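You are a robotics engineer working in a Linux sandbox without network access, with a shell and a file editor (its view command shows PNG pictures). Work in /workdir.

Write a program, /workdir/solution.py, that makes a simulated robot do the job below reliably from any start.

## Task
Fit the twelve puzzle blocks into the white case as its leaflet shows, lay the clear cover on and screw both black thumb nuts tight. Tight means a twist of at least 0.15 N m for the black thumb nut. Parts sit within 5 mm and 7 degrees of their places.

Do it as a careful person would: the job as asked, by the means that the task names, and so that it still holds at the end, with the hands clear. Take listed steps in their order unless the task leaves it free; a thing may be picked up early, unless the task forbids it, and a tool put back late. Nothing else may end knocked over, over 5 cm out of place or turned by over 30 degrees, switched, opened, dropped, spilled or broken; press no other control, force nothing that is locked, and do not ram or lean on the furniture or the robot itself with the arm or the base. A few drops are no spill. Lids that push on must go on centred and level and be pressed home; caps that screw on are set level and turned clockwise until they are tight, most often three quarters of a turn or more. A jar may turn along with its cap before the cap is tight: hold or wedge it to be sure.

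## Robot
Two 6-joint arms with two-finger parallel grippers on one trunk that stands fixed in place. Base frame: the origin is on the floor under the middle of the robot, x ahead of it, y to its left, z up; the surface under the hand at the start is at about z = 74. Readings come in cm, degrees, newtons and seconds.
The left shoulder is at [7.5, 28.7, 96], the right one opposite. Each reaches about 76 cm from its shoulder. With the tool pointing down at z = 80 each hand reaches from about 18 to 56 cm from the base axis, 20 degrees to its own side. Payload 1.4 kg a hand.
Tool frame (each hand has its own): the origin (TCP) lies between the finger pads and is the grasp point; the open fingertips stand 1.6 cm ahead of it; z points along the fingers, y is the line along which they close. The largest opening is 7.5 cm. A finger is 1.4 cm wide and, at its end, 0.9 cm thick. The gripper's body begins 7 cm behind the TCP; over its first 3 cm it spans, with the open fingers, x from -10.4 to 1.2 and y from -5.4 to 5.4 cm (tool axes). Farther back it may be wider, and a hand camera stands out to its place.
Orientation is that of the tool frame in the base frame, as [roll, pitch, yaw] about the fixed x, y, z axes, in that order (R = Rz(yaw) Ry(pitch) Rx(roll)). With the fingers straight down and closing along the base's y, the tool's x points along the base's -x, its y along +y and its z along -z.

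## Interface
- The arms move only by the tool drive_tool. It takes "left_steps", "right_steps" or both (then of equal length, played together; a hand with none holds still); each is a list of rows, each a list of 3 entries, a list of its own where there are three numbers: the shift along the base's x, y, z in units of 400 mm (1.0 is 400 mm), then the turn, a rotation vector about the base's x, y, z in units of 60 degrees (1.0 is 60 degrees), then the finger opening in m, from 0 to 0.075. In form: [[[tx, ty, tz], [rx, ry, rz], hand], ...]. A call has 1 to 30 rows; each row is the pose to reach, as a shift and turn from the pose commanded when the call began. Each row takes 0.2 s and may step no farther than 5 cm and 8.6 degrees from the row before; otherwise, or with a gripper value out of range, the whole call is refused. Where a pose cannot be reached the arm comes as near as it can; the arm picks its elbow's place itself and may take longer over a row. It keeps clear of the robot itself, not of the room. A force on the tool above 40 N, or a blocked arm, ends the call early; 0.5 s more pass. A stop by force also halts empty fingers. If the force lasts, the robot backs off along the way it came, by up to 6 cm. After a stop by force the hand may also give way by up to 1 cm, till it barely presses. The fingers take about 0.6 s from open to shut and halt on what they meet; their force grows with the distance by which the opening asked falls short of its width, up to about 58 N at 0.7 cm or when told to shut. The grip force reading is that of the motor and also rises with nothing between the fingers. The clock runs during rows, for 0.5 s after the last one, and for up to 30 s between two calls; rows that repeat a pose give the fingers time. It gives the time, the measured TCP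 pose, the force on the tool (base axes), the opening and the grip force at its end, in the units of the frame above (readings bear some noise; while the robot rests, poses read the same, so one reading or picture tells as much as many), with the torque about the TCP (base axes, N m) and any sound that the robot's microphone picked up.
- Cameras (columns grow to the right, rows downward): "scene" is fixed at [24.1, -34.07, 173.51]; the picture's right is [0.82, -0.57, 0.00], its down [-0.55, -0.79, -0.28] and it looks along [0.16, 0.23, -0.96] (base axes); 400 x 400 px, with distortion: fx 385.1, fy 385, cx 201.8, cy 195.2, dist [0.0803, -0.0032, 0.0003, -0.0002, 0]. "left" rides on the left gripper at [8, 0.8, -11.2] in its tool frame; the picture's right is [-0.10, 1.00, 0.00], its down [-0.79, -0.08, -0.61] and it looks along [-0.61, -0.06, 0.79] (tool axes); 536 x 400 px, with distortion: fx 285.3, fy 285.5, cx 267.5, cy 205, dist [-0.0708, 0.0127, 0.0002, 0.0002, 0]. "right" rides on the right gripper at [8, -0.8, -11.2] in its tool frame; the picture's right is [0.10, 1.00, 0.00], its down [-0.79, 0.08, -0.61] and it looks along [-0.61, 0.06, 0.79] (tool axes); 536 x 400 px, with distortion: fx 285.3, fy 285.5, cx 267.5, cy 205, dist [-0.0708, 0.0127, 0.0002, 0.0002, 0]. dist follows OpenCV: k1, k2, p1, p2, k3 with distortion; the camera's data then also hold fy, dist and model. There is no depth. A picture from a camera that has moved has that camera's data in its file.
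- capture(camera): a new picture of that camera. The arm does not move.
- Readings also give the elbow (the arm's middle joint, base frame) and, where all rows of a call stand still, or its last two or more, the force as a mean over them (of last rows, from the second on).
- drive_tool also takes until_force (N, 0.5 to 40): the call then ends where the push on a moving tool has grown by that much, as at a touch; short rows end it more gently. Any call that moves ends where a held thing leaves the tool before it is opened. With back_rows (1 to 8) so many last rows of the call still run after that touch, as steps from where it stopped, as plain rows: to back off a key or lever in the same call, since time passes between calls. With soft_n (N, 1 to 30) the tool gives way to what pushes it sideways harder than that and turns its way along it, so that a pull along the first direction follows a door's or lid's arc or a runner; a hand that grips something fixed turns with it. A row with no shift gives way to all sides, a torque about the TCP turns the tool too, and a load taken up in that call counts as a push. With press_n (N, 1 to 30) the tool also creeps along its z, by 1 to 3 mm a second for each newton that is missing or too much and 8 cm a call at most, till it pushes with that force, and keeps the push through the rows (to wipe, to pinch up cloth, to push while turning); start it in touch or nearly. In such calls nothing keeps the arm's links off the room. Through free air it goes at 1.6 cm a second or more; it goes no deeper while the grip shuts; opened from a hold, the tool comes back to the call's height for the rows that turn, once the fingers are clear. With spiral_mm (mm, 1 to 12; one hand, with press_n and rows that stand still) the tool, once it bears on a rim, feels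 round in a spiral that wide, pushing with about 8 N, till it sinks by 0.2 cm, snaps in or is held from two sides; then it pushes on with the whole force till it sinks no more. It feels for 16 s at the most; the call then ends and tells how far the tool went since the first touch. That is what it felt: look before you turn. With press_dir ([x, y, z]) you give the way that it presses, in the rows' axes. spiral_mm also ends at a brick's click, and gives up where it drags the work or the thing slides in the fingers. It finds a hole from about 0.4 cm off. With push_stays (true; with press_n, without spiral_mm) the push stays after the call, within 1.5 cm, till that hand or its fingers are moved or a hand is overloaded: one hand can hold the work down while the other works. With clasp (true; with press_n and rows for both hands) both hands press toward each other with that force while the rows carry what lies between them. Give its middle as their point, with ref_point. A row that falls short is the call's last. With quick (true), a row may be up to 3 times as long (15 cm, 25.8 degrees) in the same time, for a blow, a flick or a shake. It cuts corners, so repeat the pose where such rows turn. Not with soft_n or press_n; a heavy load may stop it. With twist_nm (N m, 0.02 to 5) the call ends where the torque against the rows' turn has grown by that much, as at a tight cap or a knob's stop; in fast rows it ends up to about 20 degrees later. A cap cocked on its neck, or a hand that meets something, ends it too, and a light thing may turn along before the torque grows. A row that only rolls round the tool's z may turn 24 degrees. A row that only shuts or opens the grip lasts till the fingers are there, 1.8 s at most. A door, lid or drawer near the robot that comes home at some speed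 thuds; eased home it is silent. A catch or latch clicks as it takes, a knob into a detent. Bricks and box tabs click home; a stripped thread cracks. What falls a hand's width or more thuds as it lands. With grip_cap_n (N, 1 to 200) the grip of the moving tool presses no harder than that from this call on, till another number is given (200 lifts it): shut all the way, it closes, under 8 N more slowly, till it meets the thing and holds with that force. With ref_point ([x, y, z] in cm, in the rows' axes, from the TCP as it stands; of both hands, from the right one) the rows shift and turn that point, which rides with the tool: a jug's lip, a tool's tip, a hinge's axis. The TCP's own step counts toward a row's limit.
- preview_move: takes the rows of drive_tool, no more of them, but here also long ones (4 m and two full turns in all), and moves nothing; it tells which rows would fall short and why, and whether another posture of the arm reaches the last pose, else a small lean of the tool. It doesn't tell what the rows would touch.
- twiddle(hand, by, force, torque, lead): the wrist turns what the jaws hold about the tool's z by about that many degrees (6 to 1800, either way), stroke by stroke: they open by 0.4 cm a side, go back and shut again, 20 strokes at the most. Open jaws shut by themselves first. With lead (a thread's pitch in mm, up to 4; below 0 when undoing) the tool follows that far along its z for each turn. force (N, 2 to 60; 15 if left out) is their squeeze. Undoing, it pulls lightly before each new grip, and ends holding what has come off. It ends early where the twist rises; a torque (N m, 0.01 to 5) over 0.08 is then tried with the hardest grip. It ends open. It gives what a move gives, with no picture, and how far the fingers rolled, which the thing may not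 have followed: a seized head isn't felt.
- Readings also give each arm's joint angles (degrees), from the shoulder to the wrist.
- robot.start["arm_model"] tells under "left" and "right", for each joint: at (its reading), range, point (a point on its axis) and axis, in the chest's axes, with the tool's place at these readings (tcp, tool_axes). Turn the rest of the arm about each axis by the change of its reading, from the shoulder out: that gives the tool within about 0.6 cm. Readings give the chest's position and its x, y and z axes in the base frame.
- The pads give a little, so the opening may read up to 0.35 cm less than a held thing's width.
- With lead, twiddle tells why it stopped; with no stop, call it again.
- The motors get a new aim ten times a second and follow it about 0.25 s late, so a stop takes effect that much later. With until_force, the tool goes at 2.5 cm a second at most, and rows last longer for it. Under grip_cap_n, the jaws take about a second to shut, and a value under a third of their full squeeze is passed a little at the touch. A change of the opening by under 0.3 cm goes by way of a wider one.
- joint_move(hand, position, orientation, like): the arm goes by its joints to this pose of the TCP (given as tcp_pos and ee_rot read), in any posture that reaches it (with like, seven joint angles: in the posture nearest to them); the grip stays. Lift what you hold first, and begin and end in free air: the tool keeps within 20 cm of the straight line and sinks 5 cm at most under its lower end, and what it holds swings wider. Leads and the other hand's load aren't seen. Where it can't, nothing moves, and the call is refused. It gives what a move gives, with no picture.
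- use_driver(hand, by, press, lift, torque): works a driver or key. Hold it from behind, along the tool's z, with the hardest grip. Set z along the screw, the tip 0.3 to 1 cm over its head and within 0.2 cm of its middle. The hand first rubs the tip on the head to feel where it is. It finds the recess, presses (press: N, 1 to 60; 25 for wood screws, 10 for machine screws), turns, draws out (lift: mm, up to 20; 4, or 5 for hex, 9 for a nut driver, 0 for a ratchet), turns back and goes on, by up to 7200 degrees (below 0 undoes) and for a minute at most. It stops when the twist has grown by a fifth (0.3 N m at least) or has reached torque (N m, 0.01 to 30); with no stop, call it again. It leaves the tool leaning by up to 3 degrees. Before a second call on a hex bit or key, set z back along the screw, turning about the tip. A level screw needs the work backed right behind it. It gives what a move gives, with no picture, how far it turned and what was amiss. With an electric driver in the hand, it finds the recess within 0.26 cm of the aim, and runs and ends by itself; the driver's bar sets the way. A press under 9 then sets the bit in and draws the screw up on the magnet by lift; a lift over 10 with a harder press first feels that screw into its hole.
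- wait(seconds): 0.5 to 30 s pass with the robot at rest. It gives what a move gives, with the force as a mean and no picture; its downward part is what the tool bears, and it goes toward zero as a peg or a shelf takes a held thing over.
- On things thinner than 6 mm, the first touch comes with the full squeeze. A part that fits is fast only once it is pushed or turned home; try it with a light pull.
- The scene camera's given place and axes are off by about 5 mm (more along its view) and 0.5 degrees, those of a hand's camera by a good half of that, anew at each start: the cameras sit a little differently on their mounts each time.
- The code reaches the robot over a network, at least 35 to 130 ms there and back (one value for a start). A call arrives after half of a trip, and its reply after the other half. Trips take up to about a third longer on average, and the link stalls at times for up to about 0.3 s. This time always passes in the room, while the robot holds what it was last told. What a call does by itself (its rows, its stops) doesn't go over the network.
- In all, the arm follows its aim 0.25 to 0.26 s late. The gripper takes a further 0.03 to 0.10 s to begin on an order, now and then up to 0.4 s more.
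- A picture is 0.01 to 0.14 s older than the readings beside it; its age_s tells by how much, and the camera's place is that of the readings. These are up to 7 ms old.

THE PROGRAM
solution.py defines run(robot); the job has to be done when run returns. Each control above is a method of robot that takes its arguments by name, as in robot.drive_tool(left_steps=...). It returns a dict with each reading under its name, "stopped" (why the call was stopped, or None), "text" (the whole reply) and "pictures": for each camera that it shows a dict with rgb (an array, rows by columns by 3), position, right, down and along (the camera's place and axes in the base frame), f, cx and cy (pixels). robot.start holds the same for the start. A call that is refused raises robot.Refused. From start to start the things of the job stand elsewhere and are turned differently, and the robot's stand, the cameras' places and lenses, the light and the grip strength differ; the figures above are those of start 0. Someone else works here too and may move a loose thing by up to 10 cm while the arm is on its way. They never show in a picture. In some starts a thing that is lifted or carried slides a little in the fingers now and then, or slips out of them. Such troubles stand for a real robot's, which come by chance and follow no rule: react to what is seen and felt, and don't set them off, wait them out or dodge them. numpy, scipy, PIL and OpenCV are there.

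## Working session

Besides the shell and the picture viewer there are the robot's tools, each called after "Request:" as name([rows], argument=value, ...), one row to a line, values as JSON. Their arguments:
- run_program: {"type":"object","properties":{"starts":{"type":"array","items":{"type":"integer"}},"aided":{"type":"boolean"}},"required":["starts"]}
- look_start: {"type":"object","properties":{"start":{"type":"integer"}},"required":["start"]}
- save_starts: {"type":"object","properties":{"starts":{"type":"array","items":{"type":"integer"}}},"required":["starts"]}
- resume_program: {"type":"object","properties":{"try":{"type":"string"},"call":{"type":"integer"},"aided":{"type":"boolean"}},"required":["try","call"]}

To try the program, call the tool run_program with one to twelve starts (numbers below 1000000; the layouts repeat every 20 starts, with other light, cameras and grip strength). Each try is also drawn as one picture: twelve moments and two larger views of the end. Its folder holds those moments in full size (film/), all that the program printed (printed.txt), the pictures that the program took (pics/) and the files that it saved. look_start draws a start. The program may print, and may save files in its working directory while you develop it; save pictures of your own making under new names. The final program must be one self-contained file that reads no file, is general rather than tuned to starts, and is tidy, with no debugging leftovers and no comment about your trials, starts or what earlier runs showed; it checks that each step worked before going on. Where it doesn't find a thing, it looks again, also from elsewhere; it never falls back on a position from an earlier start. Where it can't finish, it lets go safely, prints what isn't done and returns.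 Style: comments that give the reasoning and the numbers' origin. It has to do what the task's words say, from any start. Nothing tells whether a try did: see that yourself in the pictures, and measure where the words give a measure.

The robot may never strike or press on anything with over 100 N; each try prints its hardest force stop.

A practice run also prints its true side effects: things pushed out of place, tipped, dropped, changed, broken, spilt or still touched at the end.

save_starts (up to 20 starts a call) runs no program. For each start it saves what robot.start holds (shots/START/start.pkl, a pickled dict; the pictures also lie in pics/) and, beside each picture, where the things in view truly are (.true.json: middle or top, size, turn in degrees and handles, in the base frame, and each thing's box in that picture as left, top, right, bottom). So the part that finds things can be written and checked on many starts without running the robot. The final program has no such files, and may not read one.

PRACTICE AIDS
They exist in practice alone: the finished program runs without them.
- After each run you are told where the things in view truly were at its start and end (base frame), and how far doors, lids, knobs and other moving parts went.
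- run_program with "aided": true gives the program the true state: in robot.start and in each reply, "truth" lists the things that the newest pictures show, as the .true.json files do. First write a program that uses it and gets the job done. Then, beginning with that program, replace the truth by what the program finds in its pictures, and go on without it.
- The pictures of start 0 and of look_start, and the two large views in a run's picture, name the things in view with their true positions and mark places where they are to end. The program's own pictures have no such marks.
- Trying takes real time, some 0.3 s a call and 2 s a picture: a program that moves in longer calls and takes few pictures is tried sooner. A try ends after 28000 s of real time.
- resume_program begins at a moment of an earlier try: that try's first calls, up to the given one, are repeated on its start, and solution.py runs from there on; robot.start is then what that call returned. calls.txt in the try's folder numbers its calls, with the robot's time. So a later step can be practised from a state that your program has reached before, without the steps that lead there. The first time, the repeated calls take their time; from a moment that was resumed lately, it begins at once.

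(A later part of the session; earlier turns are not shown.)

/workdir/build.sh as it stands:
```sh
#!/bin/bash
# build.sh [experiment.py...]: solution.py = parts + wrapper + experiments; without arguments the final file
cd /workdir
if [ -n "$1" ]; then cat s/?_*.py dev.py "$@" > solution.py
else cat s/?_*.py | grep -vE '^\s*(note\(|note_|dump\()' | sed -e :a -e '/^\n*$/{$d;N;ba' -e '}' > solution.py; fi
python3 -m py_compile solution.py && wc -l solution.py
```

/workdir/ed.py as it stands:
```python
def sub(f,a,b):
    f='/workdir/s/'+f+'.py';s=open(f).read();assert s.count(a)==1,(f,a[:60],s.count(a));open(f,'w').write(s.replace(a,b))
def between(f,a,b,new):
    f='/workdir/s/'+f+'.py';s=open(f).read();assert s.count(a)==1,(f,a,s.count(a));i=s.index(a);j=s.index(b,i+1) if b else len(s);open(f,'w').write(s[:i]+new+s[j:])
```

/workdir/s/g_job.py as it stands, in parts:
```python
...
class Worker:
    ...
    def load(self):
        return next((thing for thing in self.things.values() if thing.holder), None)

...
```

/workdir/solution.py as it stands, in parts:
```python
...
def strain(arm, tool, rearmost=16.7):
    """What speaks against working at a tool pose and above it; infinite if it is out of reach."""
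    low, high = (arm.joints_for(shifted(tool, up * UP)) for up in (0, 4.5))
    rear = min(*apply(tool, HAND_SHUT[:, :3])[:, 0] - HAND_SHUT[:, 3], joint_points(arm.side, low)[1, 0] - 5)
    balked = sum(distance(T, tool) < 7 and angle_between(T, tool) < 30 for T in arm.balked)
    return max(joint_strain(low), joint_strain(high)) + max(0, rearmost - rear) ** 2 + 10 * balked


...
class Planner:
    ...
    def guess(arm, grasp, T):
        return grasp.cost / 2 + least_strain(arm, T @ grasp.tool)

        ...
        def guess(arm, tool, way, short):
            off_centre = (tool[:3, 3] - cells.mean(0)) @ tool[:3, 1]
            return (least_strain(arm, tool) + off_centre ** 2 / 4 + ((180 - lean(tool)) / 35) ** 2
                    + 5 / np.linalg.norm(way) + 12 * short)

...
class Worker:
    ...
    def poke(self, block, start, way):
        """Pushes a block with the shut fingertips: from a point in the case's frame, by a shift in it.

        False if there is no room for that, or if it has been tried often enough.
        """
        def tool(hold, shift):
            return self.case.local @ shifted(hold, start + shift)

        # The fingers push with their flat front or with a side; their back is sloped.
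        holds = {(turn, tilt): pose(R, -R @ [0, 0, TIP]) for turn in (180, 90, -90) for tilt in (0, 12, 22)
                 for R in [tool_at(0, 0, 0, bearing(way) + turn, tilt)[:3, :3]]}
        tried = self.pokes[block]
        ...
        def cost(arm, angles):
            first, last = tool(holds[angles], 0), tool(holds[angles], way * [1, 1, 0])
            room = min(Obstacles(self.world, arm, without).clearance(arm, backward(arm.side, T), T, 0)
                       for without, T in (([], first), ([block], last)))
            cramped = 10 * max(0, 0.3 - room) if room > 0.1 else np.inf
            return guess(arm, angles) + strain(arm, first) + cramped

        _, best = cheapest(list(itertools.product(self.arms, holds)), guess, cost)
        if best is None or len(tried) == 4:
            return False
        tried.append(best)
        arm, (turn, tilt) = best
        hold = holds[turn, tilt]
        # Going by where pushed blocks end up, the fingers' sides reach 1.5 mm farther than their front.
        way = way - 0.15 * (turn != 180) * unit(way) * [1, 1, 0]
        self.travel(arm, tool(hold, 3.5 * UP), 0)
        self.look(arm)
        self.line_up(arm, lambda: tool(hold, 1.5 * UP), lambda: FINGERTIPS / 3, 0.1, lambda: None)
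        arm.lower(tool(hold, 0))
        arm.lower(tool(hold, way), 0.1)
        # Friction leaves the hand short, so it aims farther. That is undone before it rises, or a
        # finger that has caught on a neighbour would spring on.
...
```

Request:
run_program(starts=[181,182,187,189,190,192,194,197,198,199,206,208])

```text
start 181: the program ran to its end; ended at 1290 s after 647 calls; force stops 0; side effects: none; picture: runs/043_start181/film.png
truly, at the start (base frame, cm): puzzle case middle [38.0, -4.9, 75.9], turned -86.0 degrees; straight puzzle block middle [52.2, 26.4, 74.9], turned -7.0 degrees; squat puzzle block middle [32.4, 20.7, 74.9], turned 3.0 degrees; branched puzzle block middle [51.2, -28.6, 74.9], turned -112.0 degrees; corner puzzle block middle [31.6, -35.8, 74.9], turned 151.0 degrees; elbow puzzle block middle [59.5, -32.8, 74.9], turned 149.0 degrees; cross puzzle block middle [44.3, 25.7, 74.9], turned -69.0 degrees; forked puzzle block middle [31.5, -25.5, 74.9], turned 160.0 degrees; zigzag puzzle block middle [42.0, 15.7, 74.9], turned -37.0 degrees; arch puzzle block middle [43.4, -21.6, 74.9], turned -39.0 degrees; hammer puzzle block middle [50.7, 14.9, 74.9], turned -139.0 degrees; stair puzzle block middle [68.2, 23.8, 74.9], turned 62.0 degrees; stepped puzzle block middle [44.6, -30.7, 74.9], turned 95.0 degrees; window cover middle [51.5, -6.0, 75.1], turned -90.0 degrees; black thumb nut middle [30.2, 12.0, 74.7], turned 20.0 degrees; black thumb nut middle [32.0, 27.1, 74.7], turned 17.0 degrees
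truly, at the end (base frame, cm): puzzle case middle [37.7, -5.1, 75.9], turned -85.0 degrees; straight puzzle block middle [37.9, 2.2, 75.4], turned -85.0 degrees; squat puzzle block middle [39.6, -0.1, 75.4], turned -85.0 degrees; branched puzzle block middle [40.8, -4.9, 75.4], turned -85.0 degrees; corner puzzle block middle [40.5, -10.5, 75.4], turned -85.0 degrees; elbow puzzle block middle [39.6, -8.3, 75.4], turned -85.0 degrees; cross puzzle block middle [38.3, -2.7, 75.4], turned 5.0 degrees; forked puzzle block middle [37.0, -6.0, 75.4], turned -85.0 degrees; zigzag puzzle block middle [37.2, -9.2, 75.4], turned -86.0 degrees; arch puzzle block middle [35.8, -11.7, 75.4], turned -85.0 degrees; hammer puzzle block middle [34.8, 0.4, 75.4], turned -85.0 degrees; stair puzzle block middle [35.2, -2.9, 75.4], turned -85.0 degrees; stepped puzzle block middle [34.7, -6.9, 75.4], turned -85.0 degrees; window cover middle [37.7, -5.1, 77.5], turned -85.0 degrees; black thumb nut middle [38.6, -14.8, 77.5], turned 0.0 degrees; black thumb nut middle [36.9, 4.7, 77.5], turned -3.0 degrees

start 182: the program ran to its end; ended at 1403 s after 690 calls; force stops 0; side effects: none; picture: runs/043_start182/film.png
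truly, at the start (base frame, cm): puzzle case middle [34.9, 4.5, 75.9], turned -91.0 degrees; straight puzzle block middle [53.5, 32.7, 74.9], turned -69.0 degrees; squat puzzle block middle [43.5, 32.1, 74.9], turned -97.0 degrees; branched puzzle block middle [48.3, -23.4, 74.9], turned 157.0 degrees; corner puzzle block middle [34.9, -26.0, 74.9], turned 159.0 degrees; elbow puzzle block middle [60.2, -22.9, 74.9], turned 17.0 degrees; cross puzzle block middle [63.0, 30.5, 74.9], turned 155.0 degrees; forked puzzle block middle [31.6, -18.2, 74.9], turned -4.0 degrees; zigzag puzzle block middle [32.8, 36.8, 74.9], turned 9.0 degrees; arch puzzle block middle [51.4, -10.9, 74.9], turned 51.0 degrees; hammer puzzle block middle [46.0, 23.4, 74.9], turned 82.0 degrees; stair puzzle block middle [36.8, 24.2, 74.9], turned -60.0 degrees; stepped puzzle block middle [39.9, -12.9, 74.9], turned -145.0 degrees; window cover middle [50.7, 5.8, 75.1], turned -84.0 degrees; black thumb nut middle [55.3, 26.4, 74.7], turned 151.0 degrees; black thumb nut middle [29.4, 21.9, 74.7], turned 14.0 degrees
truly, at the end (base frame, cm): puzzle case middle [34.8, 4.1, 75.9], turned -92.0 degrees; straight puzzle block middle [35.9, 11.3, 75.4], turned -92.0 degrees; squat puzzle block middle [37.4, 8.9, 75.4], turned -91.0 degrees; branched puzzle block middle [38.0, 4.0, 75.4], turned -92.0 degrees; corner puzzle block middle [37.0, -1.7, 75.4], turned -92.0 degrees; elbow puzzle block middle [36.3, 0.8, 75.4], turned -92.0 degrees; cross puzzle block middle [35.8, 6.5, 75.4], turned 178.0 degrees; forked puzzle block middle [34.1, 3.3, 75.4], turned -92.0 degrees; zigzag puzzle block middle [33.9, 0.1, 75.4], turned 87.0 degrees; arch puzzle block middle [32.2, -2.3, 75.4],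 turned -91.0 degrees; hammer puzzle block middle [32.6, 9.8, 75.4], turned -93.0 degrees; stair puzzle block middle [32.6, 6.5, 75.4], turned -90.0 degrees; stepped puzzle block middle [31.7, 2.5, 75.4], turned -92.0 degrees; window cover middle [34.7, 4.0, 77.5], turned -92.0 degrees; black thumb nut middle [35.2, 13.9, 77.5], turned 124.0 degrees; black thumb nut middle [34.5, -5.7, 77.5], turned 80.0 degrees

start 187: the program ran to its end; ended at 1296 s after 644 calls; force stops 0; side effects: none; picture: runs/043_start187/film.png
truly, at the start (base frame, cm): puzzle case middle [36.6, -2.3, 75.9], turned 83.0 degrees; straight puzzle block middle [60.8, 30.5, 74.9], turned 86.0 degrees; squat puzzle block middle [29.4, 19.4, 74.9], turned -52.0 degrees; branched puzzle block middle [55.1, -22.4, 74.9], turned -91.0 degrees; corner puzzle block middle [41.2, -32.8, 74.9], turned -95.0 degrees; elbow puzzle block middle [42.0, -24.1, 74.9], turned 20.0 degrees; cross puzzle block middle [34.9, 26.6, 74.9], turned -164.0 degrees; forked puzzle block middle [32.8, -24.8, 74.9], turned -174.0 degrees; zigzag puzzle block middle [50.4, 16.2, 74.9], turned 67.0 degrees; arch puzzle block middle [34.3, -36.9, 74.9], turned 178.0 degrees; hammer puzzle block middle [66.4, 24.0, 74.9], turned 156.0 degrees; stair puzzle block middle [51.5, 24.3, 74.9], turned 144.0 degrees; stepped puzzle block middle [49.0, -32.6, 74.9], turned 53.0 degrees; window cover middle [50.7, -5.7, 75.1], turned -92.0 degrees; black thumb nut middle [33.3, 12.9, 74.7], turned 114.0 degrees; black thumb nut middle [40.2, 18.6, 74.7], turned -10.0 degrees
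truly, at the end (base frame, cm): puzzle case middle [36.5, -2.4, 75.9], turned 83.0 degrees; straight puzzle block middle [38.2, 4.8, 75.4], turned 83.0 degrees; squat puzzle block middle [39.5, 2.3, 75.4], turned -97.0 degrees; branched puzzle block middle [39.7, -2.7, 75.4], turned -96.0 degrees; corner puzzle block middle [38.3, -8.3, 75.4], turned -97.0 degrees; elbow puzzle block middle [37.8, -5.7, 75.4], turned -97.0 degrees; cross puzzle block middle [37.7, -0.1, 75.4], turned -97.0 degrees; forked puzzle block middle [35.8, -3.1, 75.4], turned -96.0 degrees; zigzag puzzle block middle [35.4, -6.2, 75.4], turned 84.0 degrees; arch puzzle block middle [33.5, -8.4, 75.4], turned -95.0 degrees; hammer puzzle block middle [34.8, 3.5, 75.4], turned -97.0 degrees; stair puzzle block middle [34.6, 0.3, 75.4], turned -97.0 degrees; stepped puzzle block middle [33.3, -3.7, 75.4], turned -97.0 degrees; window cover middle [36.6, -2.4, 77.5], turned -97.0 degrees; black thumb nut middle [35.4, -12.1, 77.5], turned -129.0 degrees; black thumb nut middle [37.7, 7.4, 77.5], turned -44.0 degrees

start 189: the program ran to its end; ended at 1467 s after 751 calls; force stops 0; side effects: none; picture: runs/043_start189/film.png
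truly, at the start (base frame, cm): puzzle case middle [30.6, -0.4, 75.9], turned -94.0 degrees; straight puzzle block middle [44.2, 30.0, 74.9], turned 116.0 degrees; squat puzzle block middle [24.1, 26.4, 74.9], turned -78.0 degrees; branched puzzle block middle [50.6, -29.6, 74.9], turned -98.0 degrees; corner puzzle block middle [42.7, -29.9, 74.9], turned 1.0 degrees; elbow puzzle block middle [61.4, -30.3, 74.9], turned 169.0 degrees; cross puzzle block middle [40.0, 22.5, 74.9], turned 100.0 degrees; forked puzzle block middle [49.2, -19.3, 74.9], turned 46.0 degrees; zigzag puzzle block middle [31.3, 25.5, 74.9], turned 87.0 degrees; arch puzzle block middle [34.0, -28.3, 74.9], turned 163.0 degrees; hammer puzzle block middle [46.3, 14.7, 74.9], turned -76.0 degrees; stair puzzle block middle [23.6, 17.7, 74.9], turned 130.0 degrees; stepped puzzle block middle [34.8, -18.4, 74.9], turned -160.0 degrees; window cover middle [45.9, -1.9, 75.1], turned -87.0 degrees; black thumb nut middle [35.1, 17.0, 74.7], turned -94.0 degrees; black thumb nut middle [49.7, 22.4, 74.7], turned -9.0 degrees
truly, at the end (base frame, cm): puzzle case middle [30.4, -0.4, 75.9], turned -92.0 degrees; straight puzzle block middle [31.5, 6.9, 75.4], turned 88.0 degrees; squat puzzle block middle [33.0, 4.5, 75.4], turned -91.0 degrees; branched puzzle block middle [33.6, -0.4, 75.4], turned -92.0 degrees; corner puzzle block middle [32.6, -6.1, 75.4], turned -92.0 degrees; elbow puzzle block middle [32.0, -3.6, 75.4], turned -92.0 degrees; cross puzzle block middle [31.4, 2.1, 75.4], turned 89.0 degrees; forked puzzle block middle [29.7, -1.2, 75.4], turned -92.0 degrees; hammer puzzle block middle [28.2, 5.4, 75.4], turned -91.0 degrees; stair puzzle block middle [28.2, 2.2,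 75.4], turned -91.0 degrees; stepped puzzle block middle [27.4, -1.9, 75.4], turned -92.0 degrees; window cover middle [30.3, -0.4, 77.5], turned -92.0 degrees; black thumb nut middle [30.1, -10.2, 77.5], turned 0.0 degrees; black thumb nut middle [30.7, 9.4, 77.5], turned -34.0 degrees; brass thumb nut middle [31.5, -38.5, 74.7], turned 0.0 degrees; clamp bar middle [39.6, -49.0, 74.4], turned -90.0 degrees
Held up, as the I is not where it was.

start 190: the program ran to its end; ended at 1320 s after 644 calls; force stops 0; side effects: none; picture: runs/043_start190/film.png
truly, at the start (base frame, cm): puzzle case middle [35.2, 3.7, 75.9], turned -81.0 degrees; straight puzzle block middle [48.6, 29.7, 74.9], turned -5.0 degrees; squat puzzle block middle [31.4, 33.7, 74.9], turned 43.0 degrees; branched puzzle block middle [56.3, -22.2, 74.9], turned 117.0 degrees; corner puzzle block middle [38.1, -19.1, 74.9], turned -7.0 degrees; elbow puzzle block middle [47.7, -19.7, 74.9], turned 9.0 degrees; cross puzzle block middle [43.5, 28.5, 74.9], turned -90.0 degrees; forked puzzle block middle [30.1, -19.5, 74.9], turned 1.0 degrees; zigzag puzzle block middle [36.4, 23.5, 74.9], turned -17.0 degrees; arch puzzle block middle [47.1, -12.1, 74.9], turned -62.0 degrees; hammer puzzle block middle [55.1, 25.9, 74.9], turned 175.0 degrees; stair puzzle block middle [47.5, 20.4, 74.9], turned 146.0 degrees; stepped puzzle block middle [30.1, -29.3, 74.9], turned -80.0 degrees; window cover middle [51.5, 4.0, 75.1], turned -90.0 degrees; black thumb nut middle [43.7, 35.2, 74.7], turned 49.0 degrees; black thumb nut middle [66.2, 36.7, 74.7], turned 7.0 degrees
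truly, at the end (base frame, cm): puzzle case middle [35.2, 3.6, 75.9], turned -80.0 degrees; straight puzzle block middle [34.8, 10.9, 75.4], turned -80.0 degrees; squat puzzle block middle [36.8, 8.8, 75.4], turned -80.0 degrees; branched puzzle block middle [38.3, 4.1, 75.4], turned -80.0 degrees; corner puzzle block middle [38.6, -1.6, 75.4], turned -80.0 degrees; elbow puzzle block middle [37.4, 0.6, 75.4], turned -80.0 degrees; cross puzzle block middle [35.6, 6.0, 75.4], turned -80.0 degrees; forked puzzle block middle [34.6, 2.6, 75.4], turned -79.0 degrees; zigzag puzzle block middle [35.2, -0.6, 75.4], turned -80.0 degrees; arch puzzle block middle [34.0, -3.2, 75.4], turned -80.0 degrees; hammer puzzle block middle [31.9, 8.6, 75.4], turned -80.0 degrees; stair puzzle block middle [32.5, 5.5, 75.4], turned -80.0 degrees; stepped puzzle block middle [32.4, 1.4, 75.4], turned -80.0 degrees; window cover middle [35.2, 3.6, 77.5], turned -80.0 degrees; black thumb nut middle [36.9, -6.1, 77.5], turned 36.0 degrees; black thumb nut middle [33.5, 13.2, 77.5], turned -4.0 degrees

start 192: the program ran to its end; ended at 1414 s after 703 calls; force stops 0; side effects: none; picture: runs/043_start192/film.png
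truly, at the start (base frame, cm): puzzle case middle [41.5, 4.0, 75.9], turned -90.0 degrees; straight puzzle block middle [66.7, 37.3, 74.9], turned 107.0 degrees; squat puzzle block middle [39.3, 28.3, 74.9], turned 35.0 degrees; branched puzzle block middle [47.4, -27.9, 74.9], turned 86.0 degrees; corner puzzle block middle [37.4, -25.5, 74.9], turned -136.0 degrees; elbow puzzle block middle [46.7, -12.2, 74.9], turned 84.0 degrees; cross puzzle block middle [37.1, 36.5, 74.9], turned 126.0 degrees; forked puzzle block middle [33.9, -11.1, 74.9], turned 77.0 degrees; zigzag puzzle block middle [50.2, 28.2, 74.9], turned 119.0 degrees; arch puzzle block middle [40.8, -16.9, 74.9], turned 11.0 degrees; hammer puzzle block middle [45.0, 36.1, 74.9], turned -159.0 degrees; stair puzzle block middle [39.1, 20.3, 74.9], turned 86.0 degrees; stepped puzzle block middle [57.2, -18.4, 74.9], turned 55.0 degrees; window cover middle [57.3, 5.4, 75.1], turned -90.0 degrees; black thumb nut middle [57.7, 22.9, 74.7], turned -143.0 degrees; black thumb nut middle [60.6, 28.6, 74.7], turned 167.0 degrees
truly, at the end (base frame, cm): puzzle case middle [41.2, 3.7, 75.9], turned -91.0 degrees; straight puzzle block middle [42.1, 10.9, 75.4], turned 89.0 degrees; squat puzzle block middle [43.7, 8.5, 75.4], turned -91.0 degrees; branched puzzle block middle [44.3, 3.7, 75.4], turned -90.0 degrees; corner puzzle block middle [43.4, -2.0, 75.4], turned -91.0 degrees; elbow puzzle block middle [42.7, 0.5, 75.4], turned -91.0 degrees; cross puzzle block middle [42.0, 6.1, 75.4], turned 90.0 degrees; forked puzzle block middle [40.4, 2.8, 75.4], turned -91.0 degrees; zigzag puzzle block middle [40.3, -0.3, 75.4], turned 89.0 degrees; arch puzzle block middle [38.6, -2.7, 75.4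], turned -91.0 degrees; hammer puzzle block middle [38.9, 9.3, 75.4], turned -91.0 degrees; stair puzzle block middle [38.8, 6.0, 75.4], turned -90.0 degrees; stepped puzzle block middle [38.0, 2.0, 75.4], turned -91.0 degrees; window cover middle [41.2, 3.6, 77.5], turned -91.0 degrees; black thumb nut middle [41.1, -6.1, 77.5], turned 163.0 degrees; black thumb nut middle [41.3, 13.5, 77.5], turned -98.0 degrees

start 194: the program ran to its end; ended at 1385 s after 685 calls; force stops 0; side effects: none; picture: runs/043_start194/film.png
truly, at the start (base frame, cm): puzzle case middle [37.2, 4.5, 75.9], turned -86.0 degrees; straight puzzle block middle [57.9, 33.2, 74.9], turned 120.0 degrees; squat puzzle block middle [42.4, 36.4, 74.9], turned 79.0 degrees; branched puzzle block middle [48.9, -11.0, 74.9], turned -20.0 degrees; corner puzzle block middle [31.0, -14.4, 74.9], turned 156.0 degrees; elbow puzzle block middle [53.9, -21.6, 74.9], turned -139.0 degrees; cross puzzle block middle [49.4, 31.5, 74.9], turned 13.0 degrees; forked puzzle block middle [62.2, -26.6, 74.9], turned -126.0 degrees; zigzag puzzle block middle [33.7, 29.2, 74.9], turned 45.0 degrees; arch puzzle block middle [43.6, -20.7, 74.9], turned 86.0 degrees; hammer puzzle block middle [47.3, 23.7, 74.9], turned 116.0 degrees; stair puzzle block middle [37.6, 20.8, 74.9], turned -136.0 degrees; stepped puzzle block middle [34.0, -27.3, 74.9], turned 26.0 degrees; window cover middle [52.6, 5.0, 75.1], turned -90.0 degrees; black thumb nut middle [30.8, 20.9, 74.7], turned 81.0 degrees; black thumb nut middle [55.4, 26.2, 74.7], turned 12.0 degrees
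truly, at the end (base frame, cm): puzzle case middle [37.0, 4.6, 75.9], turned -86.0 degrees; straight puzzle block middle [37.3, 11.8, 75.4], turned 94.0 degrees; squat puzzle block middle [39.0, 9.6, 75.4], turned -85.0 degrees; branched puzzle block middle [40.2, 4.7, 75.4], turned -85.0 degrees; corner puzzle block middle [39.8, -0.9, 75.4], turned -86.0 degrees; elbow puzzle block middle [38.9, 1.4, 75.4], turned -86.0 degrees; cross puzzle block middle [37.6, 7.1, 75.4], turned 95.0 degrees; forked puzzle block middle [36.4, 3.7, 75.4], turned -86.0 degrees; zigzag puzzle block middle [36.5, 0.5, 75.4], turned 93.0 degrees; arch puzzle block middle [35.1, -2.1, 75.4], turned -86.0 degrees; hammer puzzle block middle [34.2, 10.1, 75.4], turned -86.0 degrees; stair puzzle block middle [34.5, 6.8, 75.4], turned -85.0 degrees; stepped puzzle block middle [34.0, 2.7, 75.4], turned -87.0 degrees; window cover middle [36.9, 4.6, 77.5], turned 94.0 degrees; black thumb nut middle [37.8, -5.2, 77.5], turned -2.0 degrees; black thumb nut middle [36.3, 14.4, 77.5], turned -9.0 degrees
Held up, as the N is not where it was.

start 197: the program ran to its end; ended at 1416 s after 690 calls; force stops 0; side effects: none; picture: runs/043_start197/film.png
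truly, at the start (base frame, cm): puzzle case middle [40.6, 6.6, 75.9], turned -88.0 degrees; straight puzzle block middle [37.0, 41.4, 74.9], turned 133.0 degrees; squat puzzle block middle [46.9, 24.2, 74.9], turned -171.0 degrees; branched puzzle block middle [68.9, -19.2, 74.9], turned -52.0 degrees; corner puzzle block middle [48.6, -17.2, 74.9], turned -141.0 degrees; elbow puzzle block middle [59.6, -18.1, 74.9], turned 165.0 degrees; cross puzzle block middle [67.4, 37.3, 74.9], turned 102.0 degrees; forked puzzle block middle [36.0, -12.1, 74.9], turned -175.0 degrees; zigzag puzzle block middle [37.4, 28.3, 74.9], turned 140.0 degrees; arch puzzle block middle [36.3, -19.7, 74.9], turned -165.0 degrees; hammer puzzle block middle [46.6, 33.8, 74.9], turned -73.0 degrees; stair puzzle block middle [57.4, 27.4, 74.9], turned 33.0 degrees; stepped puzzle block middle [53.4, -6.5, 74.9], turned 11.0 degrees; window cover middle [56.0, 9.2, 75.1], turned -90.0 degrees; black thumb nut middle [34.2, 21.4, 74.7], turned 36.0 degrees; black thumb nut middle [33.7, 34.8, 74.7], turned 75.0 degrees
truly, at the end (base frame, cm): puzzle case middle [40.9, 6.3, 75.9], turned -87.0 degrees; straight puzzle block middle [41.3, 13.5, 75.4], turned 93.0 degrees; squat puzzle block middle [43.0, 11.2, 75.4], turned -87.0 degrees; branched puzzle block middle [44.0, 6.5, 75.4], turned -86.0 degrees; corner puzzle block middle [43.6, 0.8, 75.4], turned -87.0 degrees; elbow puzzle block middle [42.7, 3.2, 75.4], turned -86.0 degrees; cross puzzle block middle [41.5, 8.7, 75.4], turned -86.0 degrees; forked puzzle block middle [40.1, 5.4, 75.4], turned -87.0 degrees; zigzag puzzle block middle [40.3, 2.3, 75.4], turned 93.0 degrees; arch puzzle block middle [38.9, -0.1, 75.4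], turned -87.0 degrees; hammer puzzle block middle [38.2, 11.8, 75.4], turned -87.0 degrees; stair puzzle block middle [38.4, 8.5, 75.4], turned -87.0 degrees; stepped puzzle block middle [37.8, 4.5, 75.4], turned -87.0 degrees; window cover middle [40.8, 6.3, 77.5], turned 93.0 degrees; black thumb nut middle [40.3, 16.0, 77.5], turned 14.0 degrees; black thumb nut middle [41.4, -3.5, 77.5], turned -7.0 degrees

start 198: the program ran to its end; ended at 1308 s after 639 calls; force stops 0; side effects: none; picture: runs/043_start198/film.png
truly, at the start (base frame, cm): puzzle case middle [34.1, -0.5, 75.9], turned -94.0 degrees; straight puzzle block middle [40.7, 18.0, 74.9], turned 0.0 degrees; squat puzzle block middle [32.2, 15.8, 74.9], turned -136.0 degrees; branched puzzle block middle [56.1, -19.3, 74.9], turned 99.0 degrees; corner puzzle block middle [42.5, -31.2, 74.9], turned -19.0 degrees; elbow puzzle block middle [59.7, -29.1, 74.9], turned 132.0 degrees; cross puzzle block middle [39.1, 29.6, 74.9], turned -7.0 degrees; forked puzzle block middle [38.9, -19.8, 74.9], turned -70.0 degrees; zigzag puzzle block middle [49.6, 27.6, 74.9], turned -31.0 degrees; arch puzzle block middle [50.1, -24.8, 74.9], turned -166.0 degrees; hammer puzzle block middle [54.6, 16.1, 74.9], turned 72.0 degrees; stair puzzle block middle [27.7, 30.6, 74.9], turned 167.0 degrees; stepped puzzle block middle [47.2, -17.2, 74.9], turned 168.0 degrees; window cover middle [49.0, -0.8, 75.1], turned -91.0 degrees; black thumb nut middle [35.9, 23.7, 74.7], turned 158.0 degrees; black thumb nut middle [60.1, 28.9, 74.7], turned 46.0 degrees
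truly, at the end (base frame, cm): puzzle case middle [33.9, -0.9, 75.9], turned -94.0 degrees; straight puzzle block middle [35.2, 6.3, 75.4], turned 86.0 degrees; squat puzzle block middle [36.5, 3.8, 75.4], turned -94.0 degrees; branched puzzle block middle [37.1, -1.0, 75.4], turned -94.0 degrees; corner puzzle block middle [35.9, -6.6, 75.4], turned -94.0 degrees; elbow puzzle block middle [35.2, -4.2, 75.4], turned -95.0 degrees; cross puzzle block middle [34.8, 1.5, 75.4], turned 88.0 degrees; forked puzzle block middle [33.1, -1.7, 75.4], turned -94.0 degrees; zigzag puzzle block middle [32.8, -4.9, 75.4], turned -95.0 degrees; arch puzzle block middle [31.0, -7.1, 75.4], turned -94.0 degrees; hammer puzzle block middle [31.8, 4.9, 75.4], turned -94.0 degrees; stair puzzle block middle [31.7, 1.6, 75.4], turned -92.0 degrees; stepped puzzle block middle [30.7, -2.3, 75.4], turned -95.0 degrees; window cover middle [33.8, -1.0, 77.5], turned -94.0 degrees; black thumb nut middle [33.2, -10.6, 77.5], turned -108.0 degrees; black thumb nut middle [34.6, 8.9, 77.5], turned 133.0 degrees

start 199: the program ran to its end; ended at 1582 s after 776 calls; force stops 0; side effects: none; picture: runs/043_start199/film.png
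truly, at the start (base frame, cm): puzzle case middle [39.9, -11.1, 75.9], turned -87.0 degrees; straight puzzle block middle [69.2, 16.7, 74.9], turned 31.0 degrees; squat puzzle block middle [44.3, 13.7, 74.9], turned 132.0 degrees; branched puzzle block middle [57.6, -31.0, 74.9], turned 101.0 degrees; corner puzzle block middle [58.1, -41.6, 74.9], turned -83.0 degrees; elbow puzzle block middle [36.8, -44.4, 74.9], turned -95.0 degrees; cross puzzle block middle [51.3, 13.8, 74.9], turned 173.0 degrees; forked puzzle block middle [40.4, -30.6, 74.9], turned 84.0 degrees; zigzag puzzle block middle [46.5, 5.1, 74.9], turned -7.0 degrees; arch puzzle block middle [48.6, -41.6, 74.9], turned -66.0 degrees; hammer puzzle block middle [34.1, 15.4, 74.9], turned -96.0 degrees; stair puzzle block middle [37.4, 5.6, 74.9], turned -75.0 degrees; stepped puzzle block middle [48.9, -29.4, 74.9], turned 87.0 degrees; window cover middle [56.3, -11.1, 75.1], turned 91.0 degrees; black thumb nut middle [59.0, 5.3, 74.7], turned -37.0 degrees; black thumb nut middle [53.7, 6.9, 74.7], turned -25.0 degrees
truly, at the end (base frame, cm): puzzle case middle [39.8, -11.1, 75.9], turned -85.0 degrees; straight puzzle block middle [40.0, -3.8, 75.4], turned 95.0 degrees; squat puzzle block middle [41.7, -6.0, 75.4], turned -85.0 degrees; branched puzzle block middle [43.0, -10.9, 75.4], turned -85.0 degrees; corner puzzle block middle [42.7, -16.5, 75.4], turned -85.0 degrees; elbow puzzle block middle [41.8, -14.2, 75.4], turned -85.0 degrees; cross puzzle block middle [40.4, -8.6, 75.4], turned -84.0 degrees; forked puzzle block middle [39.1, -11.9, 75.4], turned -85.0 degrees; zigzag puzzle block middle [39.4, -15.1, 75.4], turned 93.0 degrees; arch puzzle block middle [37.9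, -17.6, 75.4], turned -86.0 degrees; hammer puzzle block middle [37.0, -5.8, 75.4], turned -84.0 degrees; stair puzzle block middle [37.3, -8.9, 75.4], turned -84.0 degrees; stepped puzzle block middle [36.9, -12.9, 75.4], turned -85.0 degrees; window cover middle [39.8, -11.1, 77.5], turned -85.0 degrees; black thumb nut middle [39.0, -1.3, 77.5], turned -25.0 degrees; black thumb nut middle [40.7, -20.9, 77.5], turned -49.0 degrees

start 206: the program ran to its end; ended at 1535 s after 758 calls; force stops 0; side effects: none; picture: runs/043_start206/film.png
truly, at the start (base frame, cm): puzzle case middle [29.5, -11.2, 75.9], turned -89.0 degrees; straight puzzle block middle [42.5, 8.0, 74.9], turned 41.0 degrees; squat puzzle block middle [33.6, 19.6, 74.9], turned 73.0 degrees; branched puzzle block middle [50.8, -29.1, 74.9], turned -84.0 degrees; corner puzzle block middle [55.6, -39.5, 74.9], turned 64.0 degrees; elbow puzzle block middle [44.5, -37.5, 74.9], turned -99.0 degrees; cross puzzle block middle [43.3, 22.4, 74.9], turned 87.0 degrees; forked puzzle block middle [27.5, -42.5, 74.9], turned 79.0 degrees; zigzag puzzle block middle [25.2, 7.9, 74.9], turned -10.0 degrees; arch puzzle block middle [25.0, -33.0, 74.9], turned 65.0 degrees; hammer puzzle block middle [53.8, 23.3, 74.9], turned 164.0 degrees; stair puzzle block middle [58.9, 15.5, 74.9], turned 89.0 degrees; stepped puzzle block middle [35.8, -28.9, 74.9], turned -70.0 degrees; window cover middle [43.5, -10.8, 75.1], turned -94.0 degrees; black thumb nut middle [34.3, 6.1, 74.7], turned 84.0 degrees; black thumb nut middle [52.7, 15.6, 74.7], turned -174.0 degrees
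truly, at the end (base frame, cm): puzzle case middle [29.1, -10.9, 75.9], turned -90.0 degrees; straight puzzle block middle [29.9, -3.7, 75.4], turned 90.0 degrees; squat puzzle block middle [31.4, -6.0, 75.4], turned -89.0 degrees; branched puzzle block middle [32.2, -11.0, 75.4], turned -90.0 degrees; corner puzzle block middle [31.4, -16.5, 75.4], turned -90.0 degrees; elbow puzzle block middle [30.5, -14.2, 75.4], turned -90.0 degrees; cross puzzle block middle [29.8, -8.5, 75.4], turned 90.0 degrees; forked puzzle block middle [28.2, -11.8, 75.4], turned -90.0 degrees; zigzag puzzle block middle [28.2, -14.9, 75.4], turned 90.0 degrees; arch puzzle block middle [26.6, -17.3, 75.4], turned -90.0 degrees; hammer puzzle block middle [26.6, -5.2, 75.4], turned -89.0 degrees; stair puzzle block middle [26.7, -8.6, 75.4], turned -90.0 degrees; stepped puzzle block middle [25.9, -12.5, 75.4], turned -90.0 degrees; window cover middle [29.1, -10.9, 77.5], turned -90.0 degrees; black thumb nut middle [29.1, -20.7, 77.5], turned 63.0 degrees; black thumb nut middle [29.1, -1.1, 77.5], turned -19.0 degrees
Held up, as the left arm fell short.
Held up, as the right arm fell short.
Held up, as the left arm fell short.
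Held up, as the right arm fell short.
Held up, as the left arm fell short.
Held up, as the right arm fell short.
Held up, as the left arm fell short.

start 208: the program ran to its end; ended at 1348 s after 672 calls; force stops 0; side effects: none; picture: runs/043_start208/film.png
truly, at the start (base frame, cm): puzzle case middle [37.6, 9.6, 75.9], turned -83.0 degrees; straight puzzle block middle [68.0, 37.1, 74.9], turned 44.0 degrees; squat puzzle block middle [45.6, 30.7, 74.9], turned 89.0 degrees; branched puzzle block middle [44.5, -24.3, 74.9], turned 83.0 degrees; corner puzzle block middle [31.3, -8.5, 74.9], turned 109.0 degrees; elbow puzzle block middle [52.0, -15.2, 74.9], turned 3.0 degrees; cross puzzle block middle [40.0, 41.8, 74.9], turned -174.0 degrees; forked puzzle block middle [44.4, -8.5, 74.9], turned 2.0 degrees; zigzag puzzle block middle [31.7, 38.9, 74.9], turned -18.0 degrees; arch puzzle block middle [36.8, -22.3, 74.9], turned -155.0 degrees; hammer puzzle block middle [48.3, 37.0, 74.9], turned 158.0 degrees; stair puzzle block middle [31.0, 29.2, 74.9], turned -85.0 degrees; stepped puzzle block middle [52.5, -8.1, 74.9], turned 95.0 degrees; window cover middle [51.5, 9.0, 75.1], turned -90.0 degrees; black thumb nut middle [57.3, 35.1, 74.7], turned 4.0 degrees; black thumb nut middle [27.8, 15.2, 74.7], turned -14.0 degrees
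truly, at the end (base frame, cm): puzzle case middle [38.0, 9.7, 75.9], turned -84.0 degrees; straight puzzle block middle [38.1, 17.0, 75.4], turned 96.0 degrees; squat puzzle block middle [39.9, 14.8, 75.4], turned -84.0 degrees; branched puzzle block middle [41.2, 10.1, 75.4], turned -84.0 degrees; corner puzzle block middle [40.9, 4.3, 75.4], turned -84.0 degrees; elbow puzzle block middle [39.9, 6.7, 75.4], turned -84.0 degrees; cross puzzle block middle [38.6, 12.2, 75.4], turned -83.0 degrees; forked puzzle block middle [37.3, 8.9, 75.4], turned -84.0 degrees; zigzag puzzle block middle [37.7, 5.7, 75.4], turned -84.0 degrees; arch puzzle block middle [36.3, 3.1, 75.4], turned -84.0 degrees; hammer puzzle block middle [35.0, 15.1, 75.4], turned -84.0 degrees; stair puzzle block middle [35.4, 11.9, 75.4], turned -83.0 degrees; stepped puzzle block middle [35.1, 7.8, 75.4], turned -84.0 degrees; window cover middle [38.0, 9.7, 77.5], turned -84.0 degrees; black thumb nut middle [36.9, 19.4, 77.5], turned 104.0 degrees; black thumb nut middle [39.0, -0.1, 77.5], turned -32.0 degrees
Held up, as the L is not where it was.
```

```bash
cd /workdir; python3 - <<'E'
import glob,os,cv2,numpy as np
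ims=[]
fs=sorted(glob.glob('runs/043_start189/pics/*_right.png'),key=lambda f:int(os.path.basename(f).split('_')[0]))
for f in fs[-22],fs[-19],fs[-1]:
    im=cv2.imread(f)[::-1,::-1].copy();cv2.putText(im,'189 %s'%(os.path.basename(f)),(3,15),0,.55,(0,255,255),1);ims.append(im)
cv2.imwrite('v/a.png',np.hstack(ims))
import json
fs=sorted(glob.glob('runs/043_start206/pics/*.json'),key=lambda f:int(os.path.basename(f).split('_')[0]))
out=[]
for f in fs[15:]:
    j=json.load(open(f));out.append('%s%s:%s'%(os.path.basename(f).split('_')[0],os.path.basename(f).split('_')[1][0],','.join('%.0f'%x for x in j['position'])))
print(' '.join(out))
E
grep -v -E "drive_tool$|capture$" runs/043_start206/calls.txt | head
```

```text
033r:38,-29,102 036r:30,-13,99 043l:38,15,92 045l:38,15,89 048l:38,15,89 053l:38,15,90 055l:22,-3,93 058l:22,-3,91 060l:22,-4,91 063l:22,-3,88 066l:22,-4,92 069l:30,12,92 071l:31,12,89 073l:30,12,89 078l:30,12,90 082l:32,3,92 084l:32,3,90 087l:33,3,90 089l:33,3,90 091l:32,3,90 094l:32,3,89 097l:32,3,92 101r:49,-51,89 103r:50,-51,85 108r:50,-50,86 110r:33,-30,86 116r:32,-30,88 118r:46,-36,92 121r:46,-36,89 125r:46,-36,89 128r:26,-18,92 130r:25,-18,90 132r:25,-18,90 134r:25,-18,90 137r:25,-18,90 139r:25,-18,88 142r:25,-18,91 145r:52,-36,92 147r:53,-36,89 152r:52,-36,89 155r:34,-18,91 157r:34,-17,90 159r:34,-18,90 161r:34,-18,89 163r:34,-18,88 167r:34,-18,91 170l:44,31,92 173l:44,31,89 177l:44,31,90 179l:31,0,92 181l:31,0,90 184l:31,0,90 186l:31,0,89 189l:31,-0,92 191l:28,-2,92 193l:28,-2,90 195l:28,-2,90 198l:28,-2,90 204l:28,-2,91 206l:36,-10,92 209l:36,-11,90 211l:36,-11,90 213l:36,-11,90 222l:36,-11,91 226r:45,-47,92 228r:45,-46,89 231r:45,-47,89 235r:45,-47,90 237r:33,-22,91 239r:33,-22,90 241r:33,-22,90 243r:33,-22,88 246r:33,-22,92 249r:20,8,94 251r:19,8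,91 253r:20,8,91 257r:19,8,92 259r:30,-20,93 261r:30,-20,91 264r:30,-20,91 266r:30,-20,91 268r:30,-20,91 270r:30,-20,91 272r:30,-20,90 275r:30,-20,94 279r:26,-35,92 281r:26,-35,89 283r:26,-35,89 287r:26,-35,90 290r:31,-19,91 292r:31,-19,90 295r:31,-19,89 297r:31,-19,90 299r:31,-19,88 302r:31,-19,92 305l:27,-2,92 307l:27,-2,90 309l:27,-2,90 316l:27,-2,91 319r:26,-21,91 321r:26,-21,89 323r:26,-21,89 330r:26,-21,91 332r:29,-18,91 334r:28,-18,89 336r:29,-18,89 342r:28,-19,91 346l:16,-6,88 349l:16,-5,90 352r:16,-7,88 355r:16,-7,90 358l:16,-6,88 362l:16,-6,90 365r:16,-8,88 368r:16,-8,90 371l:16,-6,88 374l:16,-6,90 378r:16,-7,88 381r:16,-7,90 384l:16,-6,88 387l:16,-6,90 389l:56,30,94 391l:56,30,90 396l:56,30,91 398l:19,-5,93 400l:19,-5,91 402l:19,-5,92 404l:19,-5,90 407l:19,-5,94 410r:29,-25,91 412r:29,-25,87 415r:29,-25,87 419r:29,-25,88 422r:27,-26,90 424r:27,-26,87 426r:27,-26,88 428r:27,-26,87 431r:27,-26,90 434l:27,1,92 437l:27,1,89 439l:27,1,90 441l:28,1,90 443l:28,1,90 451l:28,1,91 454r:39,-35,92 456r:39,-35,88 461r:39,-35,89 463r:27,-19,91 465r:27,-19,89 467r:27,-19,90 469r:28,-19,89 472r:27,-19,92 475l:43,15,81 477l:43,15,78 482l:42,15,79 484l:38,30,79 489l:37,30,80 491l:40,12,92 493l:40,12,89 497l:40,12,90 500l:27,-0,92 502l:27,-0,90 504l:27,-0,90 507l:27,-0,90 509l:27,-0,89 512l:27,-0,92 515r:35,-12,92 517r:35,-11,89 519r:35,-11,89 523r:35,-12,89 525r:21,-12,93 527r:21,-12,91 529r:21,-12,91 531r:21,-12,90 535r:21,-12,93 537r:27,11,92 539r:27,11,89 541r:27,11,89 543r:27,11,90 547r:27,11,90 549r:23,-16,93 551r:23,-16,91 553r:23,-16,91 556r:22,-16,94 559r:34,-27,94 562r:34,-26,92 564r:34,-26,90 571r:34,-27,90 578r:34,-27,90 585r:34,-27,90 593r:34,-27,90 600r:34,-27,90 607r:34,-27,90 614r:34,-27,90 622r:34,-27,90 629r:34,-27,90 636r:34,-27,90 643r:34,-27,90 651r:34,-27,90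 658r:34,-27,90 665r:34,-27,90 672r:34,-27,90 676l:48,9,92 678l:48,9,89 682l:48,9,89 686l:34,6,92 688l:34,6,91 690l:34,6,91 692l:34,6,90 695l:34,6,93 698l:22,-6,95 700l:23,-6,92 702l:23,-6,93 704l:22,-6,91 711l:23,-6,91 718l:23,-6,91 726l:23,-6,91 733l:23,-6,91 740l:22,-6,91 747l:23,-6,91 754l:23,-6,91 762l:23,-6,91 769l:23,-6,91 776l:23,-6,91 783l:22,-6,91 790l:23,-6,91 798l:23,-6,90 805l:23,-6,91 812l:23,-6,91 814l:23,-6,95
```

View /workdir/v/a.png

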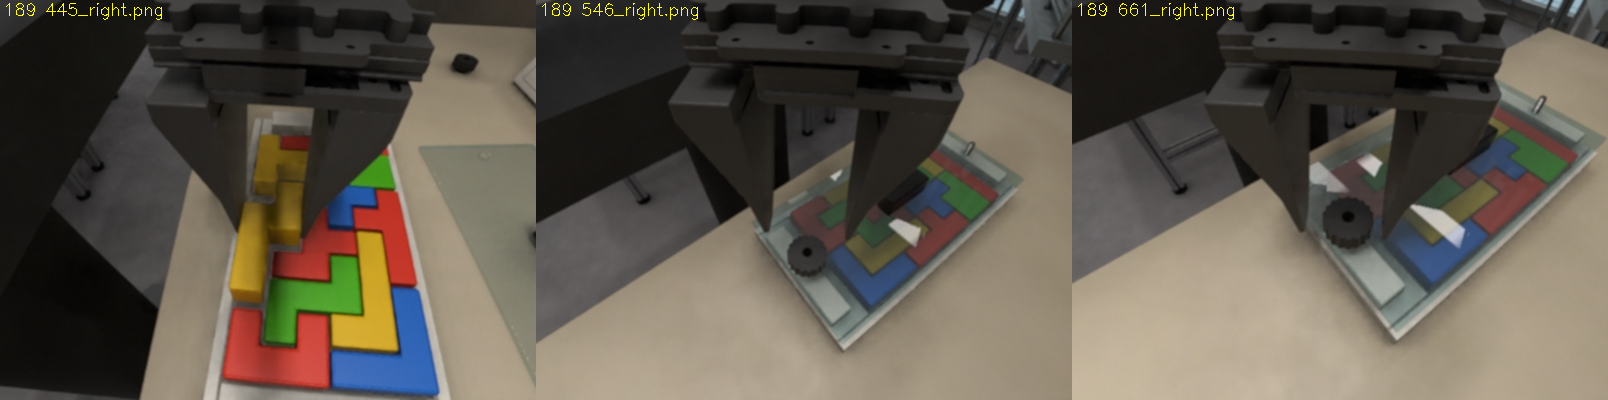

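```bash
cd /workdir; cp -r s s_bak18; python3 - <<'E'
from ed import *
sub('g_job','''            cramped = 10 * max(0, 0.3 - room) if room > 0.1 else np.inf
            return guess(arm, angles) + strain(arm, first) + cramped
''','''            # A push is only a help. It is left out where the arm has balked, or where the hand would
            # come 3 cm too near the trunk: either gives a strain of 9 or more.
            if room < 0.1 or strain(arm, first) >= 9:
                return np.inf
            return guess(arm, angles) + strain(arm, first) + 10 * max(0, 0.3 - room)
''')
sub('g_job','''        False if there is no room for that, or if it has been tried often enough.''',
'''        False if there is no room or reach for that, or if it has been tried often enough.''')
sub('g_job','''        # Going by where pushed blocks end up, the fingers' sides reach 1.5 mm farther than their front.''',
'''        # Measured against a block, the fingers' sides reach 1.5 mm farther than their front.''')
E
./build.sh; awk 'length>110' solution.py | head; grep -nE "note|dump|DEV|open\(" solution.py; diff final_041.py solution.py; cp solution.py final_044.py
```

```text
2496 solution.py
2182c2182
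<         False if there is no room for that, or if it has been tried often enough.
---
>         False if there is no room or reach for that, or if it has been tried often enough.
2199,2200c2199,2203
<             cramped = 10 * max(0, 0.3 - room) if room > 0.1 else np.inf
<             return guess(arm, angles) + strain(arm, first) + cramped
---
>             # A push is only a help. It is left out where the arm has balked, or where the hand would
>             # come 3 cm too near the trunk: either gives a strain of 9 or more.
>             if room < 0.1 or strain(arm, first) >= 9:
>                 return np.inf
>             return guess(arm, angles) + strain(arm, first) + 10 * max(0, 0.3 - room)
2208c2211
<         # Going by where pushed blocks end up, the fingers' sides reach 1.5 mm farther than their front.
---
>         # Measured against a block, the fingers' sides reach 1.5 mm farther than their front.
```

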